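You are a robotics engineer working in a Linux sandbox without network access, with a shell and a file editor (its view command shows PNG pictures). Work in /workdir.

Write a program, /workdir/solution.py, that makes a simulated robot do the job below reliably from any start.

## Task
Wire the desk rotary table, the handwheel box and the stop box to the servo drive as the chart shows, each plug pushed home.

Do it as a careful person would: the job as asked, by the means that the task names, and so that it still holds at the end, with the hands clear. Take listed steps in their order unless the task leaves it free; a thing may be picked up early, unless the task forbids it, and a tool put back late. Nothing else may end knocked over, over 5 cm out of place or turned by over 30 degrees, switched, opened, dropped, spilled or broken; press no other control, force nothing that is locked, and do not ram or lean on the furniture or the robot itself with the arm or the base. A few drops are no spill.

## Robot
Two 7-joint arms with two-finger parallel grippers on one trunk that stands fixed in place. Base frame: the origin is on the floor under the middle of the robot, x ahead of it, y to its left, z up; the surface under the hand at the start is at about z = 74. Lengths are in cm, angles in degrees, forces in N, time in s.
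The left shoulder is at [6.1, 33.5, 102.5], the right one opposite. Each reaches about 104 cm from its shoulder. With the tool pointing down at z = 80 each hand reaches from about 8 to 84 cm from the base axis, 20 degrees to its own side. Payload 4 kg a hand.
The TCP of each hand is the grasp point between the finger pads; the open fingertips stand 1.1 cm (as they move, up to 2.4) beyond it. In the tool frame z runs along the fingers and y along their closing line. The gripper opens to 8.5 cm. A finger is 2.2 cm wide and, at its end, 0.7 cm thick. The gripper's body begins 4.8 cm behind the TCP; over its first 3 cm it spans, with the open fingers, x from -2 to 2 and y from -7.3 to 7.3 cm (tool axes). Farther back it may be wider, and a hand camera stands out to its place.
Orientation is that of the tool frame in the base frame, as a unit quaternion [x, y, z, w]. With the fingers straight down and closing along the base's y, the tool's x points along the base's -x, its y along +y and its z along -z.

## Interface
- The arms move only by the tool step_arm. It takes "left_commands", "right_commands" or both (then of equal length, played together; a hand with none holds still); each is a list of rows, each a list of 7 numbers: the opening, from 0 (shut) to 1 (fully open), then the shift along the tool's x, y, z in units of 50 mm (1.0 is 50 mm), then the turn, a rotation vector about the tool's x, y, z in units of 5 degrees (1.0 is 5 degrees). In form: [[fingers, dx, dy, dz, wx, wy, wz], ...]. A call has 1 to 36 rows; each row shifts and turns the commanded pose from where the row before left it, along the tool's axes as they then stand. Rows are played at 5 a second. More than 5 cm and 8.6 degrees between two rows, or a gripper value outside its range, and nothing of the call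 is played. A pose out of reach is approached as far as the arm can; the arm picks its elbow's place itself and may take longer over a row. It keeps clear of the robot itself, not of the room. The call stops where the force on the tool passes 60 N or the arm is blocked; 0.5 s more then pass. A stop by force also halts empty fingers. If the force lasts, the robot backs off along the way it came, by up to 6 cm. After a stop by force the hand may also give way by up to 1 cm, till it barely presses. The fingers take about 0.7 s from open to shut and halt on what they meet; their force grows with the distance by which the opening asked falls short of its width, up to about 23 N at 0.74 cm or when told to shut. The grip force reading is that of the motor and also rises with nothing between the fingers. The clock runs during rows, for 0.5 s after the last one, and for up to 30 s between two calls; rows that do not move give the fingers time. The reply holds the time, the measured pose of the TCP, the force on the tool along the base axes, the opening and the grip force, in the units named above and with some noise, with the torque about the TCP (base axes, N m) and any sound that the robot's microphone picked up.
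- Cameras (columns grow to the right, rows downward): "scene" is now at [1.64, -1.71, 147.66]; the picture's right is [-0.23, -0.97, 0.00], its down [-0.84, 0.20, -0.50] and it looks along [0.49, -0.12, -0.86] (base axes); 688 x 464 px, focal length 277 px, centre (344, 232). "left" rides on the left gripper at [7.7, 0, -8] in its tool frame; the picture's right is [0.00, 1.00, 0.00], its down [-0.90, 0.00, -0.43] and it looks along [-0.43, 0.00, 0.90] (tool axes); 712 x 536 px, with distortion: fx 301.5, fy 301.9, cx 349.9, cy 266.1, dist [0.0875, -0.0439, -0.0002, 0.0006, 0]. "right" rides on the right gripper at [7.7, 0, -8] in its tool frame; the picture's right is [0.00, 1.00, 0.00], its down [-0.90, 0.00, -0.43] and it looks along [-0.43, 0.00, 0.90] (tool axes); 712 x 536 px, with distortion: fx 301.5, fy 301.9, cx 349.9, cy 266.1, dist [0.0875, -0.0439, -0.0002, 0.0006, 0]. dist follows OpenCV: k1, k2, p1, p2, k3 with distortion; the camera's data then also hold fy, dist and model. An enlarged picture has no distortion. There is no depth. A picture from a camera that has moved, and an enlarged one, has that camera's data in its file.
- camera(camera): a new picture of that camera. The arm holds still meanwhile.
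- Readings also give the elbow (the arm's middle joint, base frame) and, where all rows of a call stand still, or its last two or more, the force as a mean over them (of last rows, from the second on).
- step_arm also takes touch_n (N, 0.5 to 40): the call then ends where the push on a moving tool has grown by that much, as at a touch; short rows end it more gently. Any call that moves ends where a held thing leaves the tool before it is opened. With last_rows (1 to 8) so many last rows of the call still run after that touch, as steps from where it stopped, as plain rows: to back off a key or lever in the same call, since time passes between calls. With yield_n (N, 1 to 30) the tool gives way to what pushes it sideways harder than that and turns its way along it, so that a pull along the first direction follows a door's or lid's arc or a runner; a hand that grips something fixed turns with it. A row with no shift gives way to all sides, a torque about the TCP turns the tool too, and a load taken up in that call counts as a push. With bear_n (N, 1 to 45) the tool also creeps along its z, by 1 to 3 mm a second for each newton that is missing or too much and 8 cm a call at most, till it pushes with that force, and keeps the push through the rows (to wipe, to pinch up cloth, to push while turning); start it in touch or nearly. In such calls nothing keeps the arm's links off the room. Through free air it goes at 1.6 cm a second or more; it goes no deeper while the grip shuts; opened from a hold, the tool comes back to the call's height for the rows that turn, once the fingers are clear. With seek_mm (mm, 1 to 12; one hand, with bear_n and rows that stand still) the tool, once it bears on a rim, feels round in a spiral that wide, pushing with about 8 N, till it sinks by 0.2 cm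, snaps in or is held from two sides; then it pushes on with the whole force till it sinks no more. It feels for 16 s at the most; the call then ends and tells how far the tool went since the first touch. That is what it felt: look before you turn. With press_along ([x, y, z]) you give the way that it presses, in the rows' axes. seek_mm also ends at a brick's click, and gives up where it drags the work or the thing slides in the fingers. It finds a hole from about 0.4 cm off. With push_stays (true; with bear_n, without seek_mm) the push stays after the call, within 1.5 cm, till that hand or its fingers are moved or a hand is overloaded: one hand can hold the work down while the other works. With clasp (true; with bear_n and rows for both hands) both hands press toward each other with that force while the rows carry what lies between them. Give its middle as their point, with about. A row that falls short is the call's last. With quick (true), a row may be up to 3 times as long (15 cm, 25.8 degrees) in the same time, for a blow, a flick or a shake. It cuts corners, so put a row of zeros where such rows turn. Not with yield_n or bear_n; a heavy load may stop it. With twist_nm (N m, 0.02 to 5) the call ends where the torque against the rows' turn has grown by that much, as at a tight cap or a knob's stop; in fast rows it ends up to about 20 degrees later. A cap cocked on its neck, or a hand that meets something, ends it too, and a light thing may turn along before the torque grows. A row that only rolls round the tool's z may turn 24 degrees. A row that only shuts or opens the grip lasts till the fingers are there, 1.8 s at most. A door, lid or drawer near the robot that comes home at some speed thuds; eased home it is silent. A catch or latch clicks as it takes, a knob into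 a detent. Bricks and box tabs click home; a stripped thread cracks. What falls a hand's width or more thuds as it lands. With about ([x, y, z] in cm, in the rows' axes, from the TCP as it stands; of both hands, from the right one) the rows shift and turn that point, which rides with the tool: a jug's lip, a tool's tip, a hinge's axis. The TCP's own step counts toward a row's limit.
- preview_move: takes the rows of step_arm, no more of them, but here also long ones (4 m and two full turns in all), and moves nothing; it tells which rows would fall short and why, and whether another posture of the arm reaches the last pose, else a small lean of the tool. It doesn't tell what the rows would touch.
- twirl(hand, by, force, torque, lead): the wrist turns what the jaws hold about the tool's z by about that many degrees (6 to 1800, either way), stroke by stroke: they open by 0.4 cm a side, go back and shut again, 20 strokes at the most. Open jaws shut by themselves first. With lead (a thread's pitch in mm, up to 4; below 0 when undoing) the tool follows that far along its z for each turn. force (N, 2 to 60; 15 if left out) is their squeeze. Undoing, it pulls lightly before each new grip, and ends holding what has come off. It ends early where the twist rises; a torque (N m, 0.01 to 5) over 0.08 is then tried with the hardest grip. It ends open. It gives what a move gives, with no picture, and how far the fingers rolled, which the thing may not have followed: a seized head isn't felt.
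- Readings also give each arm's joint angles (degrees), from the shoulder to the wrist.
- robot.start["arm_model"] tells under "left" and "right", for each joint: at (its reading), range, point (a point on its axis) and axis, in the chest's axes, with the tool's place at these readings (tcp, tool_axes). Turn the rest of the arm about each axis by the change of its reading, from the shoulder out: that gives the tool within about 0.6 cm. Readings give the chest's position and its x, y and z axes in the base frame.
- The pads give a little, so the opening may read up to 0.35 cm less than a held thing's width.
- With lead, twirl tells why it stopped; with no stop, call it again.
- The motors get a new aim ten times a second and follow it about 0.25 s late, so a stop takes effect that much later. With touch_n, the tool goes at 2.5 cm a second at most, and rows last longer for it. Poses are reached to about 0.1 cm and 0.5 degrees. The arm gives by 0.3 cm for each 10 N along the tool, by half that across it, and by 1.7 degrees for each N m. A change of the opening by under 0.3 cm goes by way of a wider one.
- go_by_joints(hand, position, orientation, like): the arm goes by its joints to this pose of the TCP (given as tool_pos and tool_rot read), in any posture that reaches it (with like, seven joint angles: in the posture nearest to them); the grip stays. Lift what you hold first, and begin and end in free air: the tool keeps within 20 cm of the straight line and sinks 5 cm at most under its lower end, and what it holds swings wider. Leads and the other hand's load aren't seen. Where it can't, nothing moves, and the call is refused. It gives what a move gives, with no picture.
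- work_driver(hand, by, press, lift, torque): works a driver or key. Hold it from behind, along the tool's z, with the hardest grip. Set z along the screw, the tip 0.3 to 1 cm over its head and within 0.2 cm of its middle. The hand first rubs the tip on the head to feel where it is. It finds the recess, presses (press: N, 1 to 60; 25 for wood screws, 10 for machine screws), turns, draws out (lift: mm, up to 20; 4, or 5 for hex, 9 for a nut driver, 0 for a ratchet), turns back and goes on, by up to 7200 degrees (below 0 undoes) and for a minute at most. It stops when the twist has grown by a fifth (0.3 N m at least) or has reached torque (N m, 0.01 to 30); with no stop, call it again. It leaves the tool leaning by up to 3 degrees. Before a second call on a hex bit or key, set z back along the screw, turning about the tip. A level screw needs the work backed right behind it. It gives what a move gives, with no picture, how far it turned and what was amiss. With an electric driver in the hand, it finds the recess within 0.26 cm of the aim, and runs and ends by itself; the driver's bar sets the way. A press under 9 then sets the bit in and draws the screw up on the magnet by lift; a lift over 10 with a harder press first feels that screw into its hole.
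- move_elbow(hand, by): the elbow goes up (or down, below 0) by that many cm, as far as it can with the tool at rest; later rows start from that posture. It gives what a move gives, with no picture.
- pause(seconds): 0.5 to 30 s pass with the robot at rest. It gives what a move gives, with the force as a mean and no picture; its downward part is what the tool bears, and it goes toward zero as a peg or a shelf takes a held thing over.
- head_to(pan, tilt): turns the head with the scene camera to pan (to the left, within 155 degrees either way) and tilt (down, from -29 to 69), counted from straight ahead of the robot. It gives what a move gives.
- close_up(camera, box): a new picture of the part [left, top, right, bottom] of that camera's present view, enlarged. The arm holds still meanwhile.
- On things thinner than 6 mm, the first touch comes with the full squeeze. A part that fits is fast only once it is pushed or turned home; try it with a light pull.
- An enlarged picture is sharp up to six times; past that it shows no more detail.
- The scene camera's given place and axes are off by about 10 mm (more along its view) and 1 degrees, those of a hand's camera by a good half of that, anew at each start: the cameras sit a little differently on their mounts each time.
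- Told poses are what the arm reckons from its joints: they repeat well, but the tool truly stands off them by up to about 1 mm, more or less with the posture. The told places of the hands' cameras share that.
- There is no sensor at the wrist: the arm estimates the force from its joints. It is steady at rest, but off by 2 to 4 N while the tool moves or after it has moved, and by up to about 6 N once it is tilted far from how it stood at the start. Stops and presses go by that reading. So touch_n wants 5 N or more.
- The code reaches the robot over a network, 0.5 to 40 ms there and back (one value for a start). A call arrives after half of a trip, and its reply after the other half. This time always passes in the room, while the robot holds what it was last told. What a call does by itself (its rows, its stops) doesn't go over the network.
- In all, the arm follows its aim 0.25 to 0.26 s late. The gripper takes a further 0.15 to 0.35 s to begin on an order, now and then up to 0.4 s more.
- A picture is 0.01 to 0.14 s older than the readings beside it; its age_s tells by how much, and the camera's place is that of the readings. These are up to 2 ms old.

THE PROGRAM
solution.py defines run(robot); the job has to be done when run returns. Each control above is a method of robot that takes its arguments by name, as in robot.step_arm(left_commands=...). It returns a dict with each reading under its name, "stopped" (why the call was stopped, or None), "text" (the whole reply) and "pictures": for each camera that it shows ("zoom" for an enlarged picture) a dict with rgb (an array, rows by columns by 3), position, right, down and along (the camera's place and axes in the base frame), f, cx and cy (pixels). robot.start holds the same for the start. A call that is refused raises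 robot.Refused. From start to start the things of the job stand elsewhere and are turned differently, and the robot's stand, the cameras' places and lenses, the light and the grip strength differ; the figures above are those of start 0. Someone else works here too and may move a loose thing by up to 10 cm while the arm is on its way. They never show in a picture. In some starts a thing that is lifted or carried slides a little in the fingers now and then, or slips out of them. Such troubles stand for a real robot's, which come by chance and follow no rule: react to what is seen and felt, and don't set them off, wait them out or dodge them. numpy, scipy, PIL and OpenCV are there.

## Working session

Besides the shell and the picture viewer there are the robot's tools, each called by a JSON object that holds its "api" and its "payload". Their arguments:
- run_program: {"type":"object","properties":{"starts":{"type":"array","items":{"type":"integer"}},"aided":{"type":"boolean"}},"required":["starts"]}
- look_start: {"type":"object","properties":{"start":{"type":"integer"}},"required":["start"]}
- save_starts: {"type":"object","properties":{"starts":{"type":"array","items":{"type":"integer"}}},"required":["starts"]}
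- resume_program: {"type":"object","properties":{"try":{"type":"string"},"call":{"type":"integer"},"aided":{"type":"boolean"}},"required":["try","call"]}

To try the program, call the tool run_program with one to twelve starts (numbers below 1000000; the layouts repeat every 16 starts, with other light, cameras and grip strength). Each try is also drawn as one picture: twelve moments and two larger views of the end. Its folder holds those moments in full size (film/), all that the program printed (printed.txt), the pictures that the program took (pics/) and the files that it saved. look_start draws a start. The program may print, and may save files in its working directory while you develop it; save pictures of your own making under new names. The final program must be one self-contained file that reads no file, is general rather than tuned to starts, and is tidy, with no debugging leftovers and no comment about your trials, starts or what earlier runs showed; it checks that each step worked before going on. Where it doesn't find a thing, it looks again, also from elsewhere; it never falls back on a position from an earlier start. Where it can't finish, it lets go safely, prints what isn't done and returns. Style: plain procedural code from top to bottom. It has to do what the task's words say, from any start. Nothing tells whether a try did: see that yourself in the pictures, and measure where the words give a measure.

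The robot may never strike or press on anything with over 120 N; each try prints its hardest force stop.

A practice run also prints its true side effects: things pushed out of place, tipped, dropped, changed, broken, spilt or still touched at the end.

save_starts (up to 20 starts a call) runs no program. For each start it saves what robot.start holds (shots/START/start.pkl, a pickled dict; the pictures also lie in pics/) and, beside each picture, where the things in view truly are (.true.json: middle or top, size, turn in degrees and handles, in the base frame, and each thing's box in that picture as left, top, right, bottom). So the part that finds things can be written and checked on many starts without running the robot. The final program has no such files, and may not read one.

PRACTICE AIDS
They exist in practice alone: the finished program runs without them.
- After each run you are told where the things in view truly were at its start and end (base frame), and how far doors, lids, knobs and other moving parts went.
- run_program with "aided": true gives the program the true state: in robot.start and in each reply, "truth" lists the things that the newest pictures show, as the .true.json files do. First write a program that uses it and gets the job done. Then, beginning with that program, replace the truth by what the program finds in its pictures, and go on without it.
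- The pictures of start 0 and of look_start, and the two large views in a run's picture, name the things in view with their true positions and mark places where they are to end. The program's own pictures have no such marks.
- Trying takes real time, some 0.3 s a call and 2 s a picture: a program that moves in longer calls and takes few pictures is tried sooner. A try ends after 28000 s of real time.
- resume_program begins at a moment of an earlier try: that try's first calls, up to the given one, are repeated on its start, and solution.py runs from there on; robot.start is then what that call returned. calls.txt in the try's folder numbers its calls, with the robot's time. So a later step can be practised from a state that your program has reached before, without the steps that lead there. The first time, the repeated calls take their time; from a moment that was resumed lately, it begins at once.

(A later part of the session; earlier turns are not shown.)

```bash
cd /workdir && sed -n 1,480p main.py
```

```text
"""Wire the rotary table, the handwheel box and the stop box to the servo drive.

The program finds the sockets with the hand cameras and pairs them by matching their labels with the
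words on the chart. Then, looking afresh before every step, it lays the leads apart so that they
cannot wind round each other, carries each lead to its sockets with one plug in each hand, pushes
the plugs in till they snap and checks by sight that they sit home.

Lengths are in cm, angles in degrees, forces in N. A hand's attitude is (yaw, roll, pitch): with
all zero it points down and holds a plug that points along +x; roll turns about that plug and
pitch lifts its nose. Row coordinates are (out from the devices' fronts, to the left along them,
up from the bench).
"""
import itertools
from types import SimpleNamespace

import cv2
import numpy as np
from scipy import ndimage
from scipy.optimize import least_squares, linear_sum_assignment, minimize
from scipy.spatial.transform import Rotation

COLOURS = ("orange", "green", "blue", "yellow")
SIDE = {"left": 1, "right": -1}
CAMERAS = ("scene", *SIDE)
UP = np.array([0.0, 0.0, 1.0])
STILL = [0.0] * 6

# The robot.
POINTING_DOWN = np.diag([-1.0, 1.0, -1.0])
CAMERA_MOUNT = np.array([7.7, 0.0, -8.0])
SHOULDER = np.array([6.1, 33.5, 102.5])
REST = np.array([30.0, 60.0, 90.0])
REST_JOINTS = [-60, 20, -15, 115, 5, 45, 160]
WRIST_LENGTH = 31.0
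WRIST_REACH = 70.5
ARM_GIVE = 0.09
FINGERTIP = 2.4
FULL_OPENING = 8.5
BENCH_HEIGHT = 74.0

# The parts. Places on a plug count from its middle toward its nose.
PLUG_RADIUS = 0.72
PLUG_SHOULDER = 1.4
PIN_LENGTH = 1.1
PLUG_BODY = ((-1.6, 0.57), (-1.26, 0.745), (0.8, 0.735))
PLUG_BOOT = ((-2.5, 0.27), (-1.6, 0.5))
PINCH = -0.65
CABLE_RADIUS = 0.25
LEAD_SPAN = 44.0
SOCKET_RADIUS = 0.42
SOCKET_HEIGHT = 4.2

CELL = 0.1
CARRY_HEIGHT = 6.5
DRAW_HEIGHT = 2.4
PLUG_ROOM = 4.2
EDGE_MARGIN = 6.5
HANDS_APART = 21.0
AIM_DISTANCE = 4.4
SEATED_GAP = 0.18
MOST_STEPS = 36


# ---------------------------------------------------------------- geometry

def heading(yaw):
    return np.array([np.cos(np.radians(yaw)), np.sin(np.radians(yaw)), 0.0])


def yaw_of(vector):
    return np.degrees(np.arctan2(vector[1], vector[0]))


def wrapped(angle):
    return (angle + 180) % 360 - 180


def hand_yaw(hand, yaw):
    """The same yaw, counted within the one turn that this hand's wrist covers."""
    return SIDE[hand] * ((SIDE[hand] * yaw + 90) % 360 - 90)


def tool_axes(attitude):
    yaw, roll, pitch = attitude
    return Rotation.from_euler("ZXY", [yaw, roll, -pitch], degrees=True).as_matrix() @ POINTING_DOWN


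def row_axes(job):
    return np.array([-heading(job.row_yaw), heading(job.row_yaw + 90), UP])


def to_row(job, points):
    return (np.asarray(points) - job.row_origin) @ row_axes(job).T


def from_row(job, points):
    return np.asarray(points) @ row_axes(job) + job.row_origin


def lattice(first, second, third):
    return np.stack(np.meshgrid(first, second, third, indexing="ij"), -1).astype(float)


def distance_to_rod(points, middle, direction, half_length):
    offset = points - middle
    along = np.clip(offset @ direction, -half_length, half_length)
    return np.linalg.norm(offset - along[..., None] * direction, axis=-1)


# ---------------------------------------------------------------- moving

def tool_pose(job, hand):
    return (np.array(job.now[hand + "_tool_pos"]),
            Rotation.from_quat(job.now[hand + "_tool_rot"]).as_matrix())


def tool_attitude(job, hand):
    turn = Rotation.from_matrix(tool_pose(job, hand)[1] @ POINTING_DOWN)
    yaw, roll, pitch = turn.as_euler("ZXY", degrees=True)
    return np.array([hand_yaw(hand, yaw), roll, -pitch])


def play(job, rows, **options):
    """Play each hand's rows of (shift, turn) at its set opening; True if nothing stopped them."""
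    commands = {hand + "_commands": [[job.opening[hand] / FULL_OPENING] + [float(value) / 5 for value in row]
                                     for row in rows[hand]] for hand in rows}
    for first in range(0, max(map(len, rows.values())), 36):
        job.now = job.robot.step_arm(**{name: part[first:first + 36] for name, part in commands.items()}, **options)
        job.heard += str(job.now.get("heard", ""))
        if job.now["stopped"]:
            return False
    return True


def move(job, routes, pace=4.5, settle=0, **options):
    """Take each hand through its (position, attitude) waypoints, in step; True if they arrived."""
    poses = {hand: (tool_pose(job, hand)[0], tool_attitude(job, hand)) for hand in routes}
    rows = {hand: [] for hand in routes}
    for waypoints in zip(*routes.values()):
        legs = {hand: (goal - poses[hand][0], np.subtract(attitude, poses[hand][1]))
                for hand, (goal, attitude) in zip(routes, waypoints)}
        count = int(np.ceil(max(max(np.linalg.norm(shift) / pace, np.abs(turn).sum() / 8.4)
                                for shift, turn in legs.values())))
        for hand, (shift, turn) in legs.items():
            axes = [tool_axes(poses[hand][1] + part * turn) for part in np.linspace(0, 1, count + 1)]
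            rows[hand] += [[*(before.T @ shift / count), *Rotation.from_matrix(before.T @ after).as_rotvec(True)]
                           for before, after in zip(axes, axes[1:])]
        poses = dict(zip(routes, waypoints))
    if not play(job, {hand: rows[hand] + [STILL] * settle for hand in rows}, **options):
        return False
    return all(np.linalg.norm(tool_pose(job, hand)[0] - goal) < 0.6
               and np.abs(tool_pose(job, hand)[1] - tool_axes(attitude)).max() < 0.06
               for hand, (goal, attitude) in poses.items())


def slide(job, hand, shift, pace, **options):
    """Shift the hand's aim by a vector of the base frame; True if nothing stopped it."""
    count = int(np.linalg.norm(shift) / pace) + 1
    step = tool_pose(job, hand)[1].T @ shift / count
    return play(job, {hand: [[*step, 0, 0, 0]] * count}, **options)


def set_fingers(job, hand, opening):
    job.opening[hand] = opening
    play(job, {hand: [STILL] * 2})
    return job.now[hand + "_grip_width"]


def way_up(job, hand, height):
    """The waypoint that draws the hand back along its fingers till their tips are that high."""
    position, axes = tool_pose(job, hand)
    missing = max(0.0, height + FINGERTIP - to_row(job, position)[2])
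    return position + axes[:, 2] * missing / axes[2, 2], tool_attitude(job, hand)


def park(job, hands):
    """Take the hands out of the head camera's view of the work."""
    move(job, {hand: [way_up(job, hand, 10), (REST * [1, SIDE[hand], 1], (70 * SIDE[hand], 0, 0))] for hand in hands})


def unwind_arms(job):
    """Bring each parked arm into the posture from which it reaches across the bench."""
    for hand in SIDE:
        if np.abs(np.subtract(job.now[hand + "_joint angles"], REST_JOINTS)).max() > 60:
            slide(job, hand, 15 * UP, 4.5)
            try:
                job.now = job.robot.go_by_joints(hand=hand, position=list(job.now[hand + "_tool_pos"]),
                                                 orientation=list(job.now[hand + "_tool_rot"]), like=REST_JOINTS)
            except job.robot.Refused:
                print(f"The {hand} arm keeps its posture.")
            park(job, [hand])


# ---------------------------------------------------------------- cameras

def exposure_gain(picture):
    """The factor that brings a dim camera's pictures to a usual brightness without overexposing them."""
    middle, top = np.maximum(np.percentile(picture["rgb"].max(2), (50, 99.8)), 1)
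    return max(1.0, min(165 / middle, 250 / top))


def as_view(job, camera, picture):
    """A picture with its camera's data. `error` is shared, so it follows later calibration."""
    axes = np.stack([picture["right"], picture["down"], picture["along"]], 1)
    origin = np.array(picture["position"])
    if camera in SIDE:
        position, tool = tool_pose(job, camera)
        origin = position + tool @ CAMERA_MOUNT
    rgb = cv2.convertScaleAbs(picture["rgb"], alpha=job.gain[camera])
    return SimpleNamespace(camera=camera, rgb=rgb, origin=origin, axes=axes,
                           focal=np.array([picture["f"], picture.get("fy", picture["f"])]),
                           centre=np.array([picture["cx"], picture["cy"]]),
                           dist=picture.get("dist"), error=job.camera_error[camera])


def project(view, points, error=None):
    """Pixels of base-frame points; `error` is the camera's shift and turn on its mount."""
    error = view.error if error is None else error
    local = (points - view.origin) @ view.axes - error[:3]
    local = local @ cv2.Rodrigues(np.radians(error[3:]))[0]
    depth = np.maximum(local[..., 2], 0.1)
    x, y = local[..., 0] / depth, local[..., 1] / depth
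    if view.dist is not None:
        k1, k2, p1, p2, k3 = view.dist
        r2 = np.minimum(x * x + y * y, 2.4)
        scale = 1 + k1 * r2 + k2 * r2 ** 2 + k3 * r2 ** 3
        x, y = (x * scale + 2 * p1 * x * y + p2 * (r2 + 2 * x * x),
                y * scale + 2 * p2 * x * y + p1 * (r2 + 2 * y * y))
    return np.stack([x, y], -1) * view.focal + view.centre - 0.5


def look(job, camera, points=None):
    """A new picture; with points, one that is enlarged to the part that shows them."""
    if points is None:
        job.whole_view[camera] = as_view(job, camera, job.robot.camera(camera=camera)["pictures"][camera])
        return job.whole_view[camera]
    whole = SimpleNamespace(**vars(job.whole_view[camera]))
    if camera in SIDE:
        position, tool = tool_pose(job, camera)
        whole.origin, whole.axes = position + tool @ CAMERA_MOUNT, tool @ job.mount_axes[camera]
    pixels = project(whole, np.reshape(points, (-1, 3)))
    size = np.array(whole.rgb.shape[1::-1])
    low = np.clip(pixels.min(0), 0, size - 60)
    high = np.clip(pixels.max(0), low + 60, size)
    reply = job.robot.close_up(camera=camera, box=[int(value) for value in (*low, *high)])
    return as_view(job, camera, reply["pictures"]["zoom"])


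def resample(view, points):
    """The picture's colours at a sheet of points, and which of the points it shows."""
    pixels = project(view, points).astype(np.float32)
    shown = ((pixels > 1) & (pixels < np.array(view.rgb.shape[1::-1]) - 2)).all(-1)
    rgb = cv2.remap(view.rgb, pixels[..., 0], pixels[..., 1], cv2.INTER_LINEAR,
                    borderMode=cv2.BORDER_REPLICATE)
    return rgb, shown


def tint(rgb):
    """Logarithms of red over green and of blue over green."""
    level = np.log(cv2.GaussianBlur(rgb.astype(np.float32), (0, 0), 0.7) + 12)
    return level[..., [0, 2]] - level[..., [1]]


def glare(rgb):
    """From 0 to 1, how near each pixel is to the level at which this picture is overexposed."""
    level = rgb.max(-1).astype(np.float32)
    return np.clip((level / max(np.percentile(level, 99.8), 190) - 0.91) / 0.05, 0, 1)


def colour_masks(job, rgb):
    """For each lead colour, where it is; tints count from that of the bench, and double in glare."""
    red, blue = np.moveaxis(tint(rgb) - job.bench_tint, -1, 0)
    reddish = red > 0.25 - 0.25 * blue
    red, blue = (1 + glare(rgb)) * [red, blue]
    return {"orange": reddish & (red > 0.43) & (blue < -0.18),
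            "green": (red < -0.28) & (blue < -0.05),
            "blue": (blue - red > 0.42) & (blue > 0.25),
            "yellow": ~reddish & (red > -0.02) & (blue < -0.4)}


def blobs(mask, least_area):
    """The connected parts of a mask as arrays of (row, column), the largest first."""
    labels, _ = ndimage.label(mask, np.ones((3, 3)))
    parts = [np.argwhere(labels[box] == number) + [box[0].start, box[1].start]
             for number, box in enumerate(ndimage.find_objects(labels), 1)]
    return sorted((part for part in parts if len(part) >= least_area), key=len, reverse=True)


def main_axis(points):
    """Middle and direction of a cloud of points, and its spread along and across that."""
    middle = points.mean(0)
    _, spread, axes = np.linalg.svd(points - middle, full_matrices=False)
    return middle, axes[0], spread / np.sqrt(len(points))


# ---------------------------------------------------------------- finding the sockets

def find_drive(job):
    """Set the row's frame roughly, from the long black box that stands on the green bench."""
    step = 0.25
    points = lattice(np.arange(12, 100, step), np.arange(-70, 70, step), BENCH_HEIGHT)[:, :, 0]
    rgb, shown = resample(job.whole_view["scene"], points)
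    tints, grey = tint(rgb), rgb.mean(2)
    greenness = tints[shown] @ [-2, -1]
    off_green = tints - np.median(tints[shown][greenness >= np.percentile(greenness, 80)], 0)
    green = blobs(shown & (off_green[..., 0] < 0.1) & (off_green.sum(2) < 0.16), 10000)
    if not green:
        return False
    bench = tuple(green[0].T)
    job.bench_tint = np.median(tints[bench], 0)
    outline = cv2.convexHull(green[0][:, ::-1].astype(np.int32))
    on_bench = cv2.fillConvexPoly(np.zeros(grey.shape, np.uint8), outline, 1) > 0
    dark = on_bench & shown & (grey < 0.55 * np.median(grey[bench]))
    for part in blobs(ndimage.binary_opening(dark, np.ones((6, 6))), 600):
        columns = np.unique(part[:, 1])
        front = points[[part[part[:, 1] == column, 0].min() for column in columns], columns]
        middle, direction, spread = main_axis(front[len(front) // 5:-len(front) // 5])
        if 20 < len(columns) * step < 45 and spread[1] < 0.35:
            job.row_origin = middle
            job.row_yaw = yaw_of(direction * np.sign(direction[1])) - 90
            places = to_row(job, points[bench])
            job.bench_depth = np.percentile(places[np.abs(places[:, 1]) < 25, 0], 99)
            return True
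    return False


def roundness(rgb, step, blur):
    """How well each place is ringed by a socket's edge, and how busy its surroundings are."""
    level = cv2.GaussianBlur(np.log(rgb.astype(np.float32).mean(2) + 25), (0, 0), blur / step)
    slope = (cv2.Sobel(level, -1, 1, 0) + 1j * cv2.Sobel(level, -1, 0, 1)) / (8 * step)
    edges = slope ** 2 / (np.abs(slope) ** 2 + 0.25)
    span = np.arange(-round(1.5 / step), round(1.5 / step) + 1) * step
    offset = span[None] + 1j * span[:, None]
    weight = np.exp(-0.5 * ((np.abs(offset) - SOCKET_RADIUS) / 0.1) ** 2)
    ring = weight * np.exp(2j * np.angle(offset)) / weight.sum()
    beside = ((np.abs(offset.real) > 0.8) & (np.abs(offset.imag) < 0.6)).astype(np.float32)
    return (cv2.filter2D(edges.real, -1, ring.real) + cv2.filter2D(edges.imag, -1, ring.imag),
            cv2.filter2D(np.abs(edges), -1, beside / beside.sum()))


def front_sheet(job, middle, half_width, low, high, step):
    """Points on the devices' fronts around `middle`, laid out as they read."""
    offsets = lattice(0, np.arange(half_width, -half_width, -step), np.arange(high, low, -step))
    return middle + offsets[0].swapaxes(0, 1) @ row_axes(job)


def peak_point(score, points, row, column):
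    """The place of a peak of `score`, finer than its cells."""
    near = np.s_[max(row - 3, 0):row + 4, max(column - 3, 0):column + 4]
    weight = np.maximum(score[near] - 0.8 * score[row, column], 0)
    return np.tensordot(weight, points[near], 2) / weight.sum()


def sockets_in(job, view, leeway):
    """Sightings of sockets in a picture that may show them too high or too low by `leeway`."""
    step = 0.05
    points = front_sheet(job, job.row_origin + SOCKET_HEIGHT * UP, 45, -leeway, leeway, step)
    rgb, shown = resample(view, points)
    ring, busy = roundness(rgb, step, blur=0.065)
    peaks = (ring == ndimage.maximum_filter(ring, 21)) & (ring - busy > 0.4) & (busy < 0.3)
    sightings = []
    for row, column in np.argwhere(peaks & ndimage.minimum_filter(shown, 41)):
        point = peak_point(ring, points, row, column)
        ray = point - view.origin
        place = view.origin + ray * (job.row_origin[2] + SOCKET_HEIGHT - view.origin[2]) / ray[2]
        sightings.append(SimpleNamespace(view=view, pixel=project(view, point), place=place))
    return sightings


def group_sightings(job, sightings):
    """Sightings gathered by socket, from left to right; stray ones are left out."""
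    places = to_row(job, [sighting.place for sighting in sightings])
    free = np.abs(places[:, 0] - np.median(places[:, 0])) < 2.2
    groups = []
    while free.any() and len(groups) < 2 * len(COLOURS):
        near = (np.linalg.norm(places[:, None] - places, axis=2) < 2.8) & free & free[:, None]
        members = np.flatnonzero(near[near.sum(1).argmax()])
        free[members] = False
        if len(members) > 1:
            groups.append((-places[members, 1].mean(), [sightings[index] for index in members]))
    return [group for _, group in sorted(groups, key=lambda entry: entry[0])]


def adjust(job, groups):
    """Solve for the sockets' places and the hand cameras' errors together; set the row's frame."""
    def misfit(values):
        errors, places = dict(zip(SIDE, values[:12].reshape(2, 6))), values[12:].reshape(-1, 3)
        terms = [(project(sighting.view, place, errors[sighting.view.camera]) - sighting.pixel) / 0.7
                 for place, group in zip(places, groups) for sighting in group]
        out, left, up = to_row(job, places).T
        off_line = out - np.polyval(np.polyfit(left, out, 1), left)
        return np.concatenate(terms + [values[:12] / 0.6, off_line / 0.04, (up - up.mean()) / 0.04])

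    guess = [np.median([sighting.place for sighting in group], 0) for group in groups]
    result = least_squares(misfit, np.concatenate([np.zeros(12), *guess]), loss="soft_l1", f_scale=1.5)
    for hand, error in zip(SIDE, result.x[:12].reshape(2, 6)):
        job.camera_error[hand][:] = error
    places = result.x[12:].reshape(-1, 3)
    middle, direction, _ = main_axis(places)
    job.row_origin = middle - SOCKET_HEIGHT * UP
    job.row_yaw = yaw_of(direction * np.sign(direction[1])) - 90
    return places, np.percentile(np.abs(result.fun), 90)


def make_socket(job, place, group):
    """A socket with the picture of its label. Only the drive has light letters on a dark front."""
    points = front_sheet(job, place, 2.85, 1.2, 3.1, 0.04)
    sheets = [resample(sighting.view, points) for sighting in group]
    sizes = [shown.all() * cv2.contourArea(cv2.convexHull(
        project(sighting.view, points).reshape(-1, 2).astype(np.float32)))
        for sighting, (_, shown) in zip(group, sheets)]
    grey = sheets[int(np.argmax(sizes))][0].mean(2).astype(np.float32)
    ink = grey - np.median(grey[-4:], 0)
    on_drive = ink.mean() > 0
    ink = np.maximum(ink if on_drive else -ink, 0)
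    marked = ink > 0.5 * np.percentile(ink, 97)
    rows, columns = np.flatnonzero(marked.mean(1) > 0.1), np.flatnonzero(marked.mean(0) > 0.05)
    if len(rows) and len(columns):
        ink = ink[rows[0]:rows[-1] + 1, columns[0]:columns[-1] + 1]
    return SimpleNamespace(place=place, label=ink, on_drive=on_drive, colour=None, filled=False, attempts=0)


def view_fronts(job, hand, shift):
    """Pictures of this hand's half of the row, from attitudes that differ enough to calibrate."""
    views = []
    side = SIDE[hand]
    job.opening[hand] = FULL_OPENING
    for out, left, yaw, pitch in ((10, 17, 80, 0), (1, 22, 35, 15), (0, 23, 0, 20), (3, 14, 0, 0), (0, 3, 10, 20)):
        attitude = (job.row_yaw + side * yaw, 0, pitch)
        target = from_row(job, [out, side * (left + shift), SOCKET_HEIGHT])
        position = target - tool_axes(attitude) @ (CAMERA_MOUNT + 23 * job.mount_axes[hand][:, 2])
        move(job, {hand: [(position, attitude)]}, settle=1)
        views.append(look(job, hand))
    park(job, [hand])
    return views


def find_sockets(job):
    """Find all sockets, two for each lead, and calibrate the hand cameras on them."""
    views = []
    for shift in (0, 6, -4):
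        for hand in SIDE:
            views += view_fronts(job, hand, shift)
        for _ in range(3):
            sightings = [sighting for view in views for sighting in sockets_in(job, view, 5)]
            groups = group_sightings(job, sightings) if sightings else []
            if len(groups) < 3:
                break
            places, misfit = adjust(job, groups)
        else:
            sockets = [make_socket(job, place, group) for place, group in zip(places, groups)]
            on_drive = sum(socket.on_drive for socket in sockets)
            if misfit < 4 and on_drive == len(sockets) - on_drive == len(COLOURS):
                job.sockets = sockets
                return True
    return False


def calibrate_head(job):
    """Make the head camera agree with the hands on the sockets of the light boxes; True if it does."""
    places = np.array([socket.place for socket in job.sockets if not socket.on_drive])
    view = look(job, "scene", places[:, None] + lattice((-8, 8), (-8, 8), 0).reshape(-1, 3))
    sightings = sockets_in(job, view, 10)
    candidates = [[seen.pixel for seen in sightings if np.linalg.norm(seen.place - place) < 9] for place in places]

    def misfit(error, pixels):
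        return np.append(project(view, places, error) - pixels, error)

    fits = [least_squares(misfit, np.zeros(6), args=(pixels,)) for pixels in itertools.product(*candidates)]
    best = min(fits, key=lambda fit: fit.cost, default=None)
    if best is None or best.cost > 30:
        return False
    view.error[:] = best.x
    return True


# ---------------------------------------------------------------- reading the chart

def chart_bars(job, view):
    """The ends (left, right) of each colour's bar on the chart, in pixels."""
```

```bash
cd /workdir && sed -n 480,960p main.py
```

```text
    """The ends (left, right) of each colour's bar on the chart, in pixels."""
    grey = view.rgb.mean(2)
    behind_row = project(view, from_row(job, [[-4, 30, 8], [-4, -30, 8]]))
    bars = {}
    for colour, mask in colour_masks(job, view.rgb).items():
        for part in blobs(ndimage.binary_opening(mask, np.ones((3, 3))), 150):
            middle, direction, spread = main_axis(part[:, ::-1])
            beside = middle + np.outer([-3, 3], [-direction[1], direction[0]]) * spread[1]
            paper = ndimage.map_coordinates(grey, beside.T[::-1], order=0).max()
            if (4 * spread[1] < spread[0] < 25 * spread[1] and paper > np.median(grey) * 0.9
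                    and middle[1] < np.interp(middle[0], *behind_row.T)):
                reach = direction * np.sign(direction[0]) * spread[0] * np.sqrt(3)
                bars[colour] = np.array([middle - reach, middle + reach])
                break
    return bars


def word_match(label, field):
    """How well a socket's label matches a word anywhere in a field of the chart, at most 1."""
    best = -1.0
    for width, stretch in itertools.product(range(56, 124, 2), (0.8, 0.9, 1.0, 1.12, 1.25)):
        height = int(np.clip(stretch * width * label.shape[0] / label.shape[1], 6, 40))
        word = np.pad(cv2.resize(label, (width, height), interpolation=cv2.INTER_AREA), 2)
        best = max(best, cv2.matchTemplate(field, word, cv2.TM_CCOEFF_NORMED).max())
    return best


def read_chart(job, half_width):
    """Give each socket the colour of the chart's row that bears its label."""
    region = from_row(job, lattice((-12, -28), (-half_width, half_width), (2, 32)))
    view = look(job, "scene", region)
    bars = chart_bars(job, view)
    if len(bars) < len(COLOURS):
        return False
    order = sorted(bars, key=lambda colour: bars[colour][:, 1].mean())
    ends = [[x, 32 + 64 * row] for row in range(len(order)) for x in (140, 280)]
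    warp, _ = cv2.findHomography(np.concatenate([bars[colour] for colour in order]), np.array(ends, float))
    if warp is None:
        return False
    ink = 255 - cv2.warpPerspective(view.rgb.mean(2).astype(np.float32), warp, (420, 280))
    for on_drive, columns in ((True, np.s_[:140]), (False, np.s_[280:])):
        sockets = [socket for socket in job.sockets if socket.on_drive == on_drive]
        match = np.array([[word_match(socket.label, ink[14 + 64 * row:70 + 64 * row, columns])
                           for row in range(len(order))] for socket in sockets])
        chosen = linear_sum_assignment(-match)
        if match[chosen].min() < 0.55:
            return False
        for socket, row in zip(sockets, chosen[1]):
            socket.colour = order[row]
    job.chart_order = order
    return True


# ---------------------------------------------------------------- finding the leads

def cells_at(plan, layer, points):
    """A layer of a plan of the bench, read at base-frame points."""
    index = np.rint((points[..., :2] - plan.points[0, 0, :2]) / CELL).astype(int)
    index = np.clip(index, 0, np.array(layer.shape) - 1)
    return layer[index[..., 0], index[..., 1]]


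def patch(place, yaw, along, across):
    """Points of a level patch, by their distances along and across a heading."""
    return place + lattice(along, across, 0).reshape(-1, 3) @ [heading(yaw), heading(yaw + 90), UP]


def match_plug(plan, own, other, bodies, yaws):
    """The best (score, place, yaw) for a plug whose coloured body is at one of `bodies`."""
    parts = ((own + 0.4 * other, np.linspace(-1.3, 0.7, 9), np.linspace(-0.6, 0.6, 7), 1.0),
             (own, np.linspace(-1.3, 0.7, 9), (-0.95, -0.85, 0.85, 0.95), -0.5),
             (own, (0.95, 1.1), np.linspace(-0.6, 0.6, 5), -0.3),
             (own, (1.8, 2.1, 2.4), (-0.15, 0.15), -0.2),
             (plan.dark - own, (-2.2, -2.0, -1.8), (-0.2, 0, 0.2), 0.4),
             (own, (-2.8, -3.0, -3.2), (-0.1, 0.1), 0.2))
    best = (-np.inf, None, None)
    for yaw in yaws:
        places = bodies + 0.4 * heading(yaw)
        score = sum(weight * cells_at(plan, layer, patch(places[:, None], yaw, along, across)).mean(1)
                    for layer, along, across, weight in parts)
        if score.max() > best[0]:
            best = (score.max(), places[score.argmax()], yaw)
    return best


def plugs_on(plan, colour):
    """The plugs of one colour that lie on the bench, the clearest first."""
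    own = cv2.GaussianBlur(plan.masks[colour].astype(np.float32), (0, 0), 1)
    other = (plan.leads & ~plan.masks[colour]).astype(np.float32)
    bulk = cv2.GaussianBlur(own, (0, 0), 0.6 / CELL)
    peaks = np.argwhere((bulk == ndimage.maximum_filter(bulk, 15)) & (bulk > 0.42))
    matches = []
    for row, column in sorted(peaks, key=lambda peak: -bulk[tuple(peak)])[:8]:
        wide, fine = np.linspace(-0.5, 0.5, 5), np.linspace(-0.2, 0.2, 9)
        _, place, yaw = match_plug(plan, own, other, patch(plan.points[row, column], 0, wide, wide),
                                   range(0, 360, 10))
        matches.append(match_plug(plan, own, other, patch(place, yaw, fine - 0.4, fine),
                                  yaw + np.arange(-8, 9, 2)))
    plugs = []
    for score, place, yaw in sorted(matches, key=lambda match: -match[0]):
        if score > 0.8 and all(np.linalg.norm(place - plug.place) > 1.3 for plug in plugs):
            plugs.append(SimpleNamespace(colour=colour, place=place, yaw=wrapped(yaw), score=score,
                                         radius=PLUG_RADIUS))
    return plugs


def cleaned(mask, rgb):
    """A lead's mask with streaks of glare filled in, and without specks and colour fringes."""
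    mask = mask | (ndimage.binary_closing(mask, np.ones((9, 9))) & (glare(rgb) > 0))
    labels, _ = ndimage.label(mask, np.ones((3, 3)))
    return np.isin(labels, labels[ndimage.minimum_filter(mask, 3)])


def plan_of_bench(job, views, corners):
    """What the pictures show of the bench between the corners, as seen from straight above."""
    low, high = np.reshape(corners, (-1, 3)).min(0), np.reshape(corners, (-1, 3)).max(0)
    points = lattice(np.arange(low[0], high[0], CELL), np.arange(low[1], high[1], CELL),
                     job.row_origin[2] + PLUG_RADIUS)[:, :, 0]
    rgb = np.zeros(points.shape, np.uint8)
    dark, edges = np.zeros((2, *points.shape[:2]), np.float32)
    seen = np.zeros(points.shape[:2], bool)
    in_front = to_row(job, points)[..., 0] > 0.8
    for view in views:
        part, shown = resample(view, points)
        shown &= in_front & ~seen
        if shown.any():
            level = cv2.GaussianBlur(np.log(part.astype(np.float32) + 12), (0, 0), 1.2)
            rgb[shown] = part[shown]
            dark[shown] = np.clip(2.5 - 3.2 * part.max(2) / np.median(part.max(2)[shown]), 0, 1)[shown]
            edges[shown] = cv2.morphologyEx(level, cv2.MORPH_GRADIENT, np.ones((5, 5))).max(2)[shown]
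            seen |= shown
    masks = {colour: cleaned(mask & seen, rgb) for colour, mask in colour_masks(job, rgb).items()}
    plan = SimpleNamespace(points=points, rgb=rgb, masks=masks, dark=dark, bare=seen & (edges < 0.2),
                           leads=np.any(list(masks.values()), 0), plugs=[])
    for colour in COLOURS:
        plan.plugs += plugs_on(plan, colour)[:2 - len(anchors(job, colour))]
    for plug in plan.plugs:
        ray, axis = plug.place - views[0].origin, heading(plug.yaw)
        plug.place = plug.place + 0.6 * PLUG_RADIUS * (ray @ axis) / ray[2] * axis  # its top was seen, not its axis
    return plan


def survey(job):
    """A plan of the working area from the head camera; if that lacks a plug, the hands look from above too."""
    halves = [from_row(job, lattice((0, job.bench_depth + 3), span, 0)) for span in ((-3, 60), (-56, 3))]
    plans = [plan_of_bench(job, [look(job, "scene", half) for half in halves], halves)]
    if len(plans[0].plugs) < sum(not socket.filled for socket in job.sockets):
        move(job, {hand: [(from_row(job, [14, 27 * side, 35]), (job.row_yaw, 0, 0))] for hand, side in SIDE.items()},
             settle=1)
        plans.append(plan_of_bench(job, [look(job, hand, half) for hand, half in zip(SIDE, halves)], halves))
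        park(job, SIDE)
    return max(plans, key=lambda plan: len(plan.plugs))


def anchors(job, colour):
    """The places of the sockets that hold this lead."""
    return [socket.place for socket in job.sockets if socket.colour == colour and socket.filled]


def room_for(plan, colour):
    """For each place on the plan, how far it is to anything but this lead."""
    others = ndimage.maximum_filter(plan.leads & ~plan.masks[colour], 3)
    own = ndimage.maximum_filter(silhouette(plan, colour), 15) & ~others
    return ndimage.distance_transform_edt(np.pad(plan.bare | own, 1))[1:-1, 1:-1] * CELL


def bare_spot(job, plan, colour, wish):
    """A place near `wish` where a plug of this lead can lie with room all round it."""
    out = to_row(job, plan.points)[..., 0]
    cost = np.linalg.norm(plan.points - wish, axis=2) + 5 * np.maximum(0, PLUG_ROOM - room_for(plan, colour))
    cost[(out < 9) | (out > job.bench_depth - EDGE_MARGIN)] = np.inf
    for anchor in anchors(job, colour):
        cost[np.linalg.norm(plan.points - anchor, axis=2) > LEAD_SPAN - 4] = np.inf
    return plan.points[np.unravel_index(cost.argmin(), cost.shape)]


def silhouette(plan, colour):
    """A lead's mask with the black and the metal parts of its plugs filled in."""
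    mask = plan.masks[colour].astype(np.uint8)
    for plug in plan.plugs:
        if plug.colour == colour:
            ends = (patch(plug.place, plug.yaw, (-2.6, 2.2), 0) - plan.points[0, 0])[:, 1::-1] / CELL
            cv2.polylines(mask, [np.rint(ends).astype(np.int32)], False, 1, 9)
    return mask > 0


def lies_on(plan, upper, lower):
    """Whether the lead of one colour cuts the other one's picture in two."""
    mask = silhouette(plan, lower)
    joined, _ = ndimage.label(mask | ndimage.maximum_filter(silhouette(plan, upper), 9), np.ones((3, 3)))
    wholes = [joined[tuple(piece[0])] for piece in blobs(mask, 40)]
    return len(set(wholes)) < len(wholes)


# ---------------------------------------------------------------- measuring a plug closely

def colour_evidence(view, colour, in_full_light):
    """From 1 where a pixel has this colour to -1 where not.

    Glare bleaches a plug in full light; in the fingers' shade only its metal shines.
    """
    rgb = cv2.GaussianBlur(view.rgb.astype(np.float32), (0, 0), 1)
    red, green, blue = np.moveaxis(rgb, -1, 0)
    excess, limit = {"orange": (red - blue, 0.38), "yellow": (red - blue, 0.33),
                     "green": (green - red, 0.17), "blue": (blue - red, 0.16)}[colour]
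    if in_full_light:
        excess *= 1 + glare(rgb)
    return np.clip((excess / (rgb.max(2) + 60) - limit) / 0.1, -1, 1)


def outline_of(view, place, direction, profile):
    across = np.cross(direction, UP)
    across /= np.linalg.norm(across)
    angles = np.linspace(0, 2 * np.pi, 32, endpoint=False)[:, None]
    circle = np.cos(angles) * across + np.sin(angles) * np.cross(direction, across)
    rings = np.concatenate([place + along * direction + radius * circle for along, radius in profile])
    return cv2.convexHull(project(view, rings).astype(np.float32))


def sum_inside(running_sum, outline):
    """The sum of a picture inside a polygon, from its running sums along the rows."""
    corners = outline.reshape(-1, 2).astype(float)
    sides = np.roll(corners, -1, 0) - corners
    samples = corners + sides * np.linspace(0.025, 0.975, 20)[:, None, None]
    sums = ndimage.map_coordinates(running_sum, [samples[..., 1], samples[..., 0] - 0.5], order=1, mode="nearest")
    return sums.mean(0) @ sides[:, 1] * np.sign(cv2.contourArea(outline, True))


def fit_plug(view, colour, pose_of, guesses, steps, in_socket=False):
    """The values for which pose_of(values) = (place, direction) best covers the plug's coloured
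    body in the picture, and the share of that outline which has the colour.

    In a socket, the plug's black boot tells it from a box of the same colour.
    """
    running_sum = np.cumsum(colour_evidence(view, colour, in_full_light=in_socket), 1, dtype=float)

    def cover(values):
        body, boot = (outline_of(view, *pose_of(values), profile) for profile in (PLUG_BODY, PLUG_BOOT))
        hidden_area, hidden = cv2.intersectConvexConvex(body, boot)
        total = sum_inside(running_sum, body) - (sum_inside(running_sum, hidden) if hidden_area > 1 else 0)
        coloured_boot = (sum_inside(running_sum, boot) + cv2.contourArea(boot)) / 2 if in_socket else 0
        return total - coloured_boot, (1 + total / max(cv2.contourArea(body) - hidden_area, 1)) / 2

    values = np.array(max(guesses, key=lambda guess: cover(guess)[0]), float)
    for _ in range(2):
        simplex = np.vstack([values, values + np.diag(steps)])
        values = minimize(lambda trial: -cover(trial)[0], values, method="Nelder-Mead",
                          options={"initial_simplex": simplex, "xatol": 0.005, "fatol": 0.5, "maxfev": 400}).x
    return values, cover(values)[1]


def measure_hold(job, hand, view, hold):
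    """How the plug lies in the fingers, or None if it is not there.

    One picture tells little about its depth in the fingers, so that is kept, and so is its dip
    unless it has clearly changed.
    """
    position, axes = tool_pose(job, hand)

    def pose_of(values):
        dip = np.radians(values[2] if len(values) > 2 else hold.dip)
        return position + axes @ [*values[:2], hold.place[2]], axes @ [-np.cos(dip), 0, np.sin(dip)]

    guesses = [[hold.place[0] + slip, 0, hold.dip + dip]
               for slip in (-0.8, -0.4, 0, 0.4, 0.8) for dip in (-30, -15, 0, 15)]
    values, share = fit_plug(view, hold.colour, pose_of, guesses, (0.2, 0.1, 5))
    if share < 0.7 or abs(values[1]) > 0.5 or abs(values[0] - hold.place[0]) > 2.5:
        return None
    if abs(values[2] - hold.dip) < 8:
        values = np.append(fit_plug(view, hold.colour, pose_of, [values[:2]], (0.2, 0.1))[0], hold.dip)
    return SimpleNamespace(colour=hold.colour, place=np.append(values[:2], hold.place[2]), dip=values[2],
                           width=hold.width)


# ---------------------------------------------------------------- choosing a grip

def hand_points(opening):
    """Points on the outside of the fingers, the gripper's body and the camera, in the tool frame."""
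    half = opening / 2
    profile = np.array([(1.1, half + 0.7, FINGERTIP), (1.1, half + 0.7, 0.6), (1.35, half + 1.4, 0.3),
                        (1.5, half + 3.2, -2.7), (1.5, 6.9, -6.5), (2.0, 6.9, -7.8)])
    edge = np.concatenate([np.linspace(a, b, 4) for a, b in zip(profile, profile[1:])])
    inner = [(1.1, half, FINGERTIP), (2.0, half + 1.2, -2.2), (2.0, 2.0, -4.8), (3.8, 2.0, -7.8), (4.8, 4.8, -16)]
    fingers = np.vstack([edge, inner])[:, None] * lattice((-1, 0, 1), (-1, 1), 1).reshape(-1, 3)
    camera = CAMERA_MOUNT + lattice((-2.5, 0, 2.8), (-2.3, 0, 2.3), (2, -2))
    return np.vstack([fingers.reshape(-1, 3), camera.reshape(-1, 3)])


def clearance(job, points):
    """The least distance from the points to the devices, their controls, the chart and the plugs that are in."""
    out, left, up = to_row(job, points).T
    along = to_row(job, [socket.place for socket in job.sockets if not socket.on_drive])[:, 1]
    past_row = np.maximum(left - along.max(), along.min() - left) - 3.8
    past_boxes = np.abs(left[:, None] - along).min(1) - 3.8
    gaps = [np.max([out + setback, up - height, aside], 0).min()
            for setback, height, aside in ((0, 8, past_row), (1, 12.5, past_boxes), (9, 36, past_row - 10))]
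    inward = heading(job.row_yaw)
    gaps += [distance_to_rod(points, socket.place - 2.2 * inward, inward, 2.2).min() - 1
             for socket in job.sockets if socket.filled]
    return min(gaps)


def strain(hand, position, attitude):
    """0 for a pose that the arm takes with ease, more for an awkward one, infinite beyond its reach."""
    offset = position - WRIST_LENGTH * tool_axes(attitude)[:, 2] - SHOULDER * [1, SIDE[hand], 1]
    twist = SIDE[hand] * (attitude[0] - yaw_of(offset))
    if np.linalg.norm(offset) > WRIST_REACH or not -35 < twist < 290 or not -70 < SIDE[hand] * attitude[0] < 250:
        return np.inf
    return (0.1 * max(0, -twist) + 0.2 * max(0, SIDE[hand] * attitude[0] - 180)
            + 4 * max(0, 25.5 - np.linalg.norm(offset)))


def finger_room(plan, thing, raised):
    """The (cost, opening, place along the thing) at which the fingers meet the least of other leads.

    Raised fingertips pass over a cable that lies beside a plug, instead of pinching it along.
    """
    other = plan.leads & ~plan.masks[thing.colour]
    is_plug = thing.radius == PLUG_RADIUS
    neighbours = [plug for plug in plan.plugs if plug is not thing]
    options = []
    for gap, along in itertools.product((0.45, 0.28), (PINCH, PINCH - 0.4) if is_plug else (0,)):
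        length = along + np.linspace(-1.2, 1.2, 13)
        inside = thing.radius + gap
        cost = 4 * raised + 2 * abs(gap - 0.45) + 8 * (along < PINCH)
        cost += 400 * cells_at(plan, other, patch(thing.place, thing.yaw, length,
                                                  thing.radius * np.linspace(-0.5, 0.5, 5))).mean()
        for side in (-1, 1):
            under = patch(thing.place, thing.yaw, length, side * (inside + np.linspace(0, 0.8, 9)))
            swept = patch(thing.place, thing.yaw, length, side * np.linspace(thing.radius, inside + 0.8, 14))
            cost += (5 if raised else 25) * np.sqrt(cells_at(plan, plan.leads, under).mean())
            cost += (8 if raised else 90) * np.sqrt(cells_at(plan, other, swept).mean())
            for plug in neighbours:
                cost += 150 * max(0, PLUG_RADIUS - distance_to_rod(swept, plug.place, heading(plug.yaw), 1.8).min())
        options.append((cost, 2 * inside, along))
    cost, opening, along = min(options)
    if is_plug:
        cost += 60 * cells_at(plan, other, patch(thing.place, thing.yaw, np.linspace(-3, 2.5, 23), 0)).mean()
    return cost, opening, along


def choose_grip(job, plan, thing, hands, least_bite=0.1, allowance=0):
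    """The most upright grip on a plug or a bit of cable that keeps the hand off everything, or None.

    The bite is how far the fingertips reach past the thing's axis.
    """
    is_plug = thing.radius == PLUG_RADIUS
    rooms = {raised: finger_room(plan, thing, raised) for raised in {False, is_plug}}
    rolls = (0, -5, 5, -10, 10, -15, 15, -20, 20, -25, 25) if is_plug else (0, -5, 5, -10, 10)
    best = None
    for raised, hand, flip, roll, pitch in itertools.product(rooms, hands, (0,) if is_plug else (0, 180), rolls,
                                                             (0, 8, -8, 16, -16, 25, -25)):
        crowding, opening, along = rooms[raised]
        pinch = thing.place + along * heading(thing.yaw)
        pinch[2] = job.row_origin[2] + thing.radius
        attitude = (hand_yaw(hand, thing.yaw + flip), roll, pitch)
        axes = tool_axes(attitude)
        corner_drop = 1.1 * abs(axes[2, 0]) + (thing.radius + 0.7) * abs(axes[2, 1])
        bite = (thing.radius - corner_drop - 1.9 * CABLE_RADIUS * raised) / -axes[2, 2]
        position = pinch - (FINGERTIP - bite) * axes[:, 2]
        cost = crowding + 0.7 * abs(roll) + 0.5 * abs(pitch) + 5 * (pitch < 0) + strain(hand, position, attitude)
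        cost += 0.02 * abs(position[1] - SIDE[hand] * SHOULDER[1])
        cost += 12 * sum(hand == failed and np.linalg.norm(place - thing.place) < 2 for failed, place in job.failures)
        bite += 0.55 * abs(axes[2, 0])
        if bite < least_bite * is_plug or cost >= (best.cost if best else job.cost_limit + allowance):
            continue
        width = min(opening, 2 * thing.radius + 0.6) if abs(roll) > 10 else opening
        body = position + hand_points(width) @ axes.T
        if clearance(job, np.vstack([body - back * axes[:, 2] for back in (0, 1.5, 3, 4.5)])) > 0.3:
            best = SimpleNamespace(hand=hand, position=position, attitude=attitude, opening=width, cost=cost,
                                   least_bite=least_bite, thing=thing)
    return best


def cable_bits(plan, colour):
    """Straight bits of a lead's cable, about 1.5 cm apart."""
    points = plan.points[plan.masks[colour]]
    bits = []
    free = np.ones(len(points), bool)
    while free.any():
        apart = np.linalg.norm(points - points[free.argmax()], axis=1)
        free &= apart > 1.5
        if (apart < 1.5).sum() > 70:
            middle, direction, spread = main_axis(points[apart < 1.5])
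            if spread[0] > 0.75 and spread[1] < 0.23:
                bits.append(SimpleNamespace(colour=colour, place=middle, yaw=yaw_of(direction), radius=CABLE_RADIUS))
    return bits


# ---------------------------------------------------------------- picking up and laying down

def route_to(job, hand, goal, attitude, height):
    """Waypoints to a pose with the fingertips that high on the way, swinging out from the devices if need be."""
    start, start_attitude = way_up(job, hand, height)
    end = goal + max(0.0, height + FINGERTIP - to_row(job, goal)[2]) * UP
    body = hand_points(max(job.opening[hand], job.now[hand + "_grip_width"]))
    for least_out in (-20, 4, 6, 8, 10, 12):
        first, last = (place - max(0.0, least_out - to_row(job, place)[0]) * heading(job.row_yaw)
                       for place in (start, end))
        swept = [place + body @ tool_axes(turned).T for place, turned in
                 zip(np.linspace(first, last, 25), np.linspace(start_attitude, attitude, 25))]
        if clearance(job, np.vstack(swept)) > 0.6:
            break
    return [(start, start_attitude), (first, start_attitude), (last, attitude), (goal, attitude)]


def carry(job, holds, goals, height):
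    """Lift what the hands hold, leaving the lead a little slack, and take it to the given poses.

    True if they arrived. A hand that has lost its hold is parked and struck from `holds`.
    """
    routes = {}
    for hand in holds:
        route = route_to(job, hand, *goals[hand], height)
        slack = -1.2 * heading(tool_attitude(job, hand)[0]) * (height > DRAW_HEIGHT)
        routes[hand] = [(place + slack, attitude) for place, attitude in route[:2]] + route[2:]
    arrived = move(job, routes, pace=2.5)
    strike_lost(job, holds)
    return arrived


def is_holding(job, hand, hold):
    return abs(job.now[hand + "_grip_width"] - hold.width) < 0.3


def strike_lost(job, holds):
    for hand in [hand for hand, hold in holds.items() if not is_holding(job, hand, hold)]:
        del holds[hand]
        let_go(job, [hand])
        park(job, [hand])


def look_at_bench(job, hand, place):
    return plan_of_bench(job, [look(job, hand)], place + lattice((-9, 9), (-9, 9), 0))


def pick_up(job, grip):
    """Close in on the thing, looking twice on the way, and grip it. Gives the hold, or None."""
    hand, thing = grip.hand, grip.thing
    for height, tolerance in ((11, 6), (4.5, 1.2)):
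        job.opening[hand] = grip.opening
        above = grip.position - height * tool_axes(grip.attitude)[:, 2]
        if not (move(job, {hand: route_to(job, hand, above, grip.attitude, 0)}) if height > CARRY_HEIGHT
                else move(job, {hand: [(above, grip.attitude)]}, pace=0.5, touch_n=12)):
            return None
        plan = look_at_bench(job, hand, thing.place)
        things = plan.plugs if thing.radius == PLUG_RADIUS else cable_bits(plan, thing.colour)
        things = [(np.linalg.norm(seen.place - thing.place), seen) for seen in things if seen.colour == thing.colour]
        moved, thing = min(things, key=lambda entry: entry[0], default=(np.inf, None))
        grip = choose_grip(job, plan, thing, [hand], grip.least_bite, 15) if moved < tolerance else None
        if grip is None:
            return None
    fingers = tool_axes(grip.attitude)[:, 2]
    if abs(grip.opening - job.opening[hand]) > 0.1:
        set_fingers(job, hand, grip.opening)
    if not move(job, {hand: [(grip.position - 1.5 * fingers, grip.attitude)]}, pace=0.5, touch_n=12):
        return None
    slide(job, hand, 1.55 * fingers, 0.25, touch_n=7)
    if (grip.position - tool_pose(job, hand)[0]) @ fingers > thing.radius:
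        return None
    width = set_fingers(job, hand, 0)
    if abs(width - 2 * thing.radius + 0.05) > 0.33:
        set_fingers(job, hand, grip.opening)
        return None
    position, axes = tool_pose(job, hand)
    place = axes.T @ (thing.place - (PLUG_RADIUS - thing.radius) * UP - position)
    slide(job, hand, 0.4 * UP, 1)
    return SimpleNamespace(colour=thing.colour, place=place * [1, 0, 1], dip=grip.attitude[2], width=width)


def take(job, grips):
    """Make all the grips and give each hand's hold; if one fails, let go again and give None."""
    holds = {}
    for grip in sorted(grips, key=lambda grip: -grip.cost):
        hold = pick_up(job, grip)
        if hold is None:
            job.failures.append((grip.hand, grip.thing.place))
            break
        holds[grip.hand] = hold
    if sum(is_holding(job, hand, hold) for hand, hold in holds.items()) == len(grips):
        return holds
```

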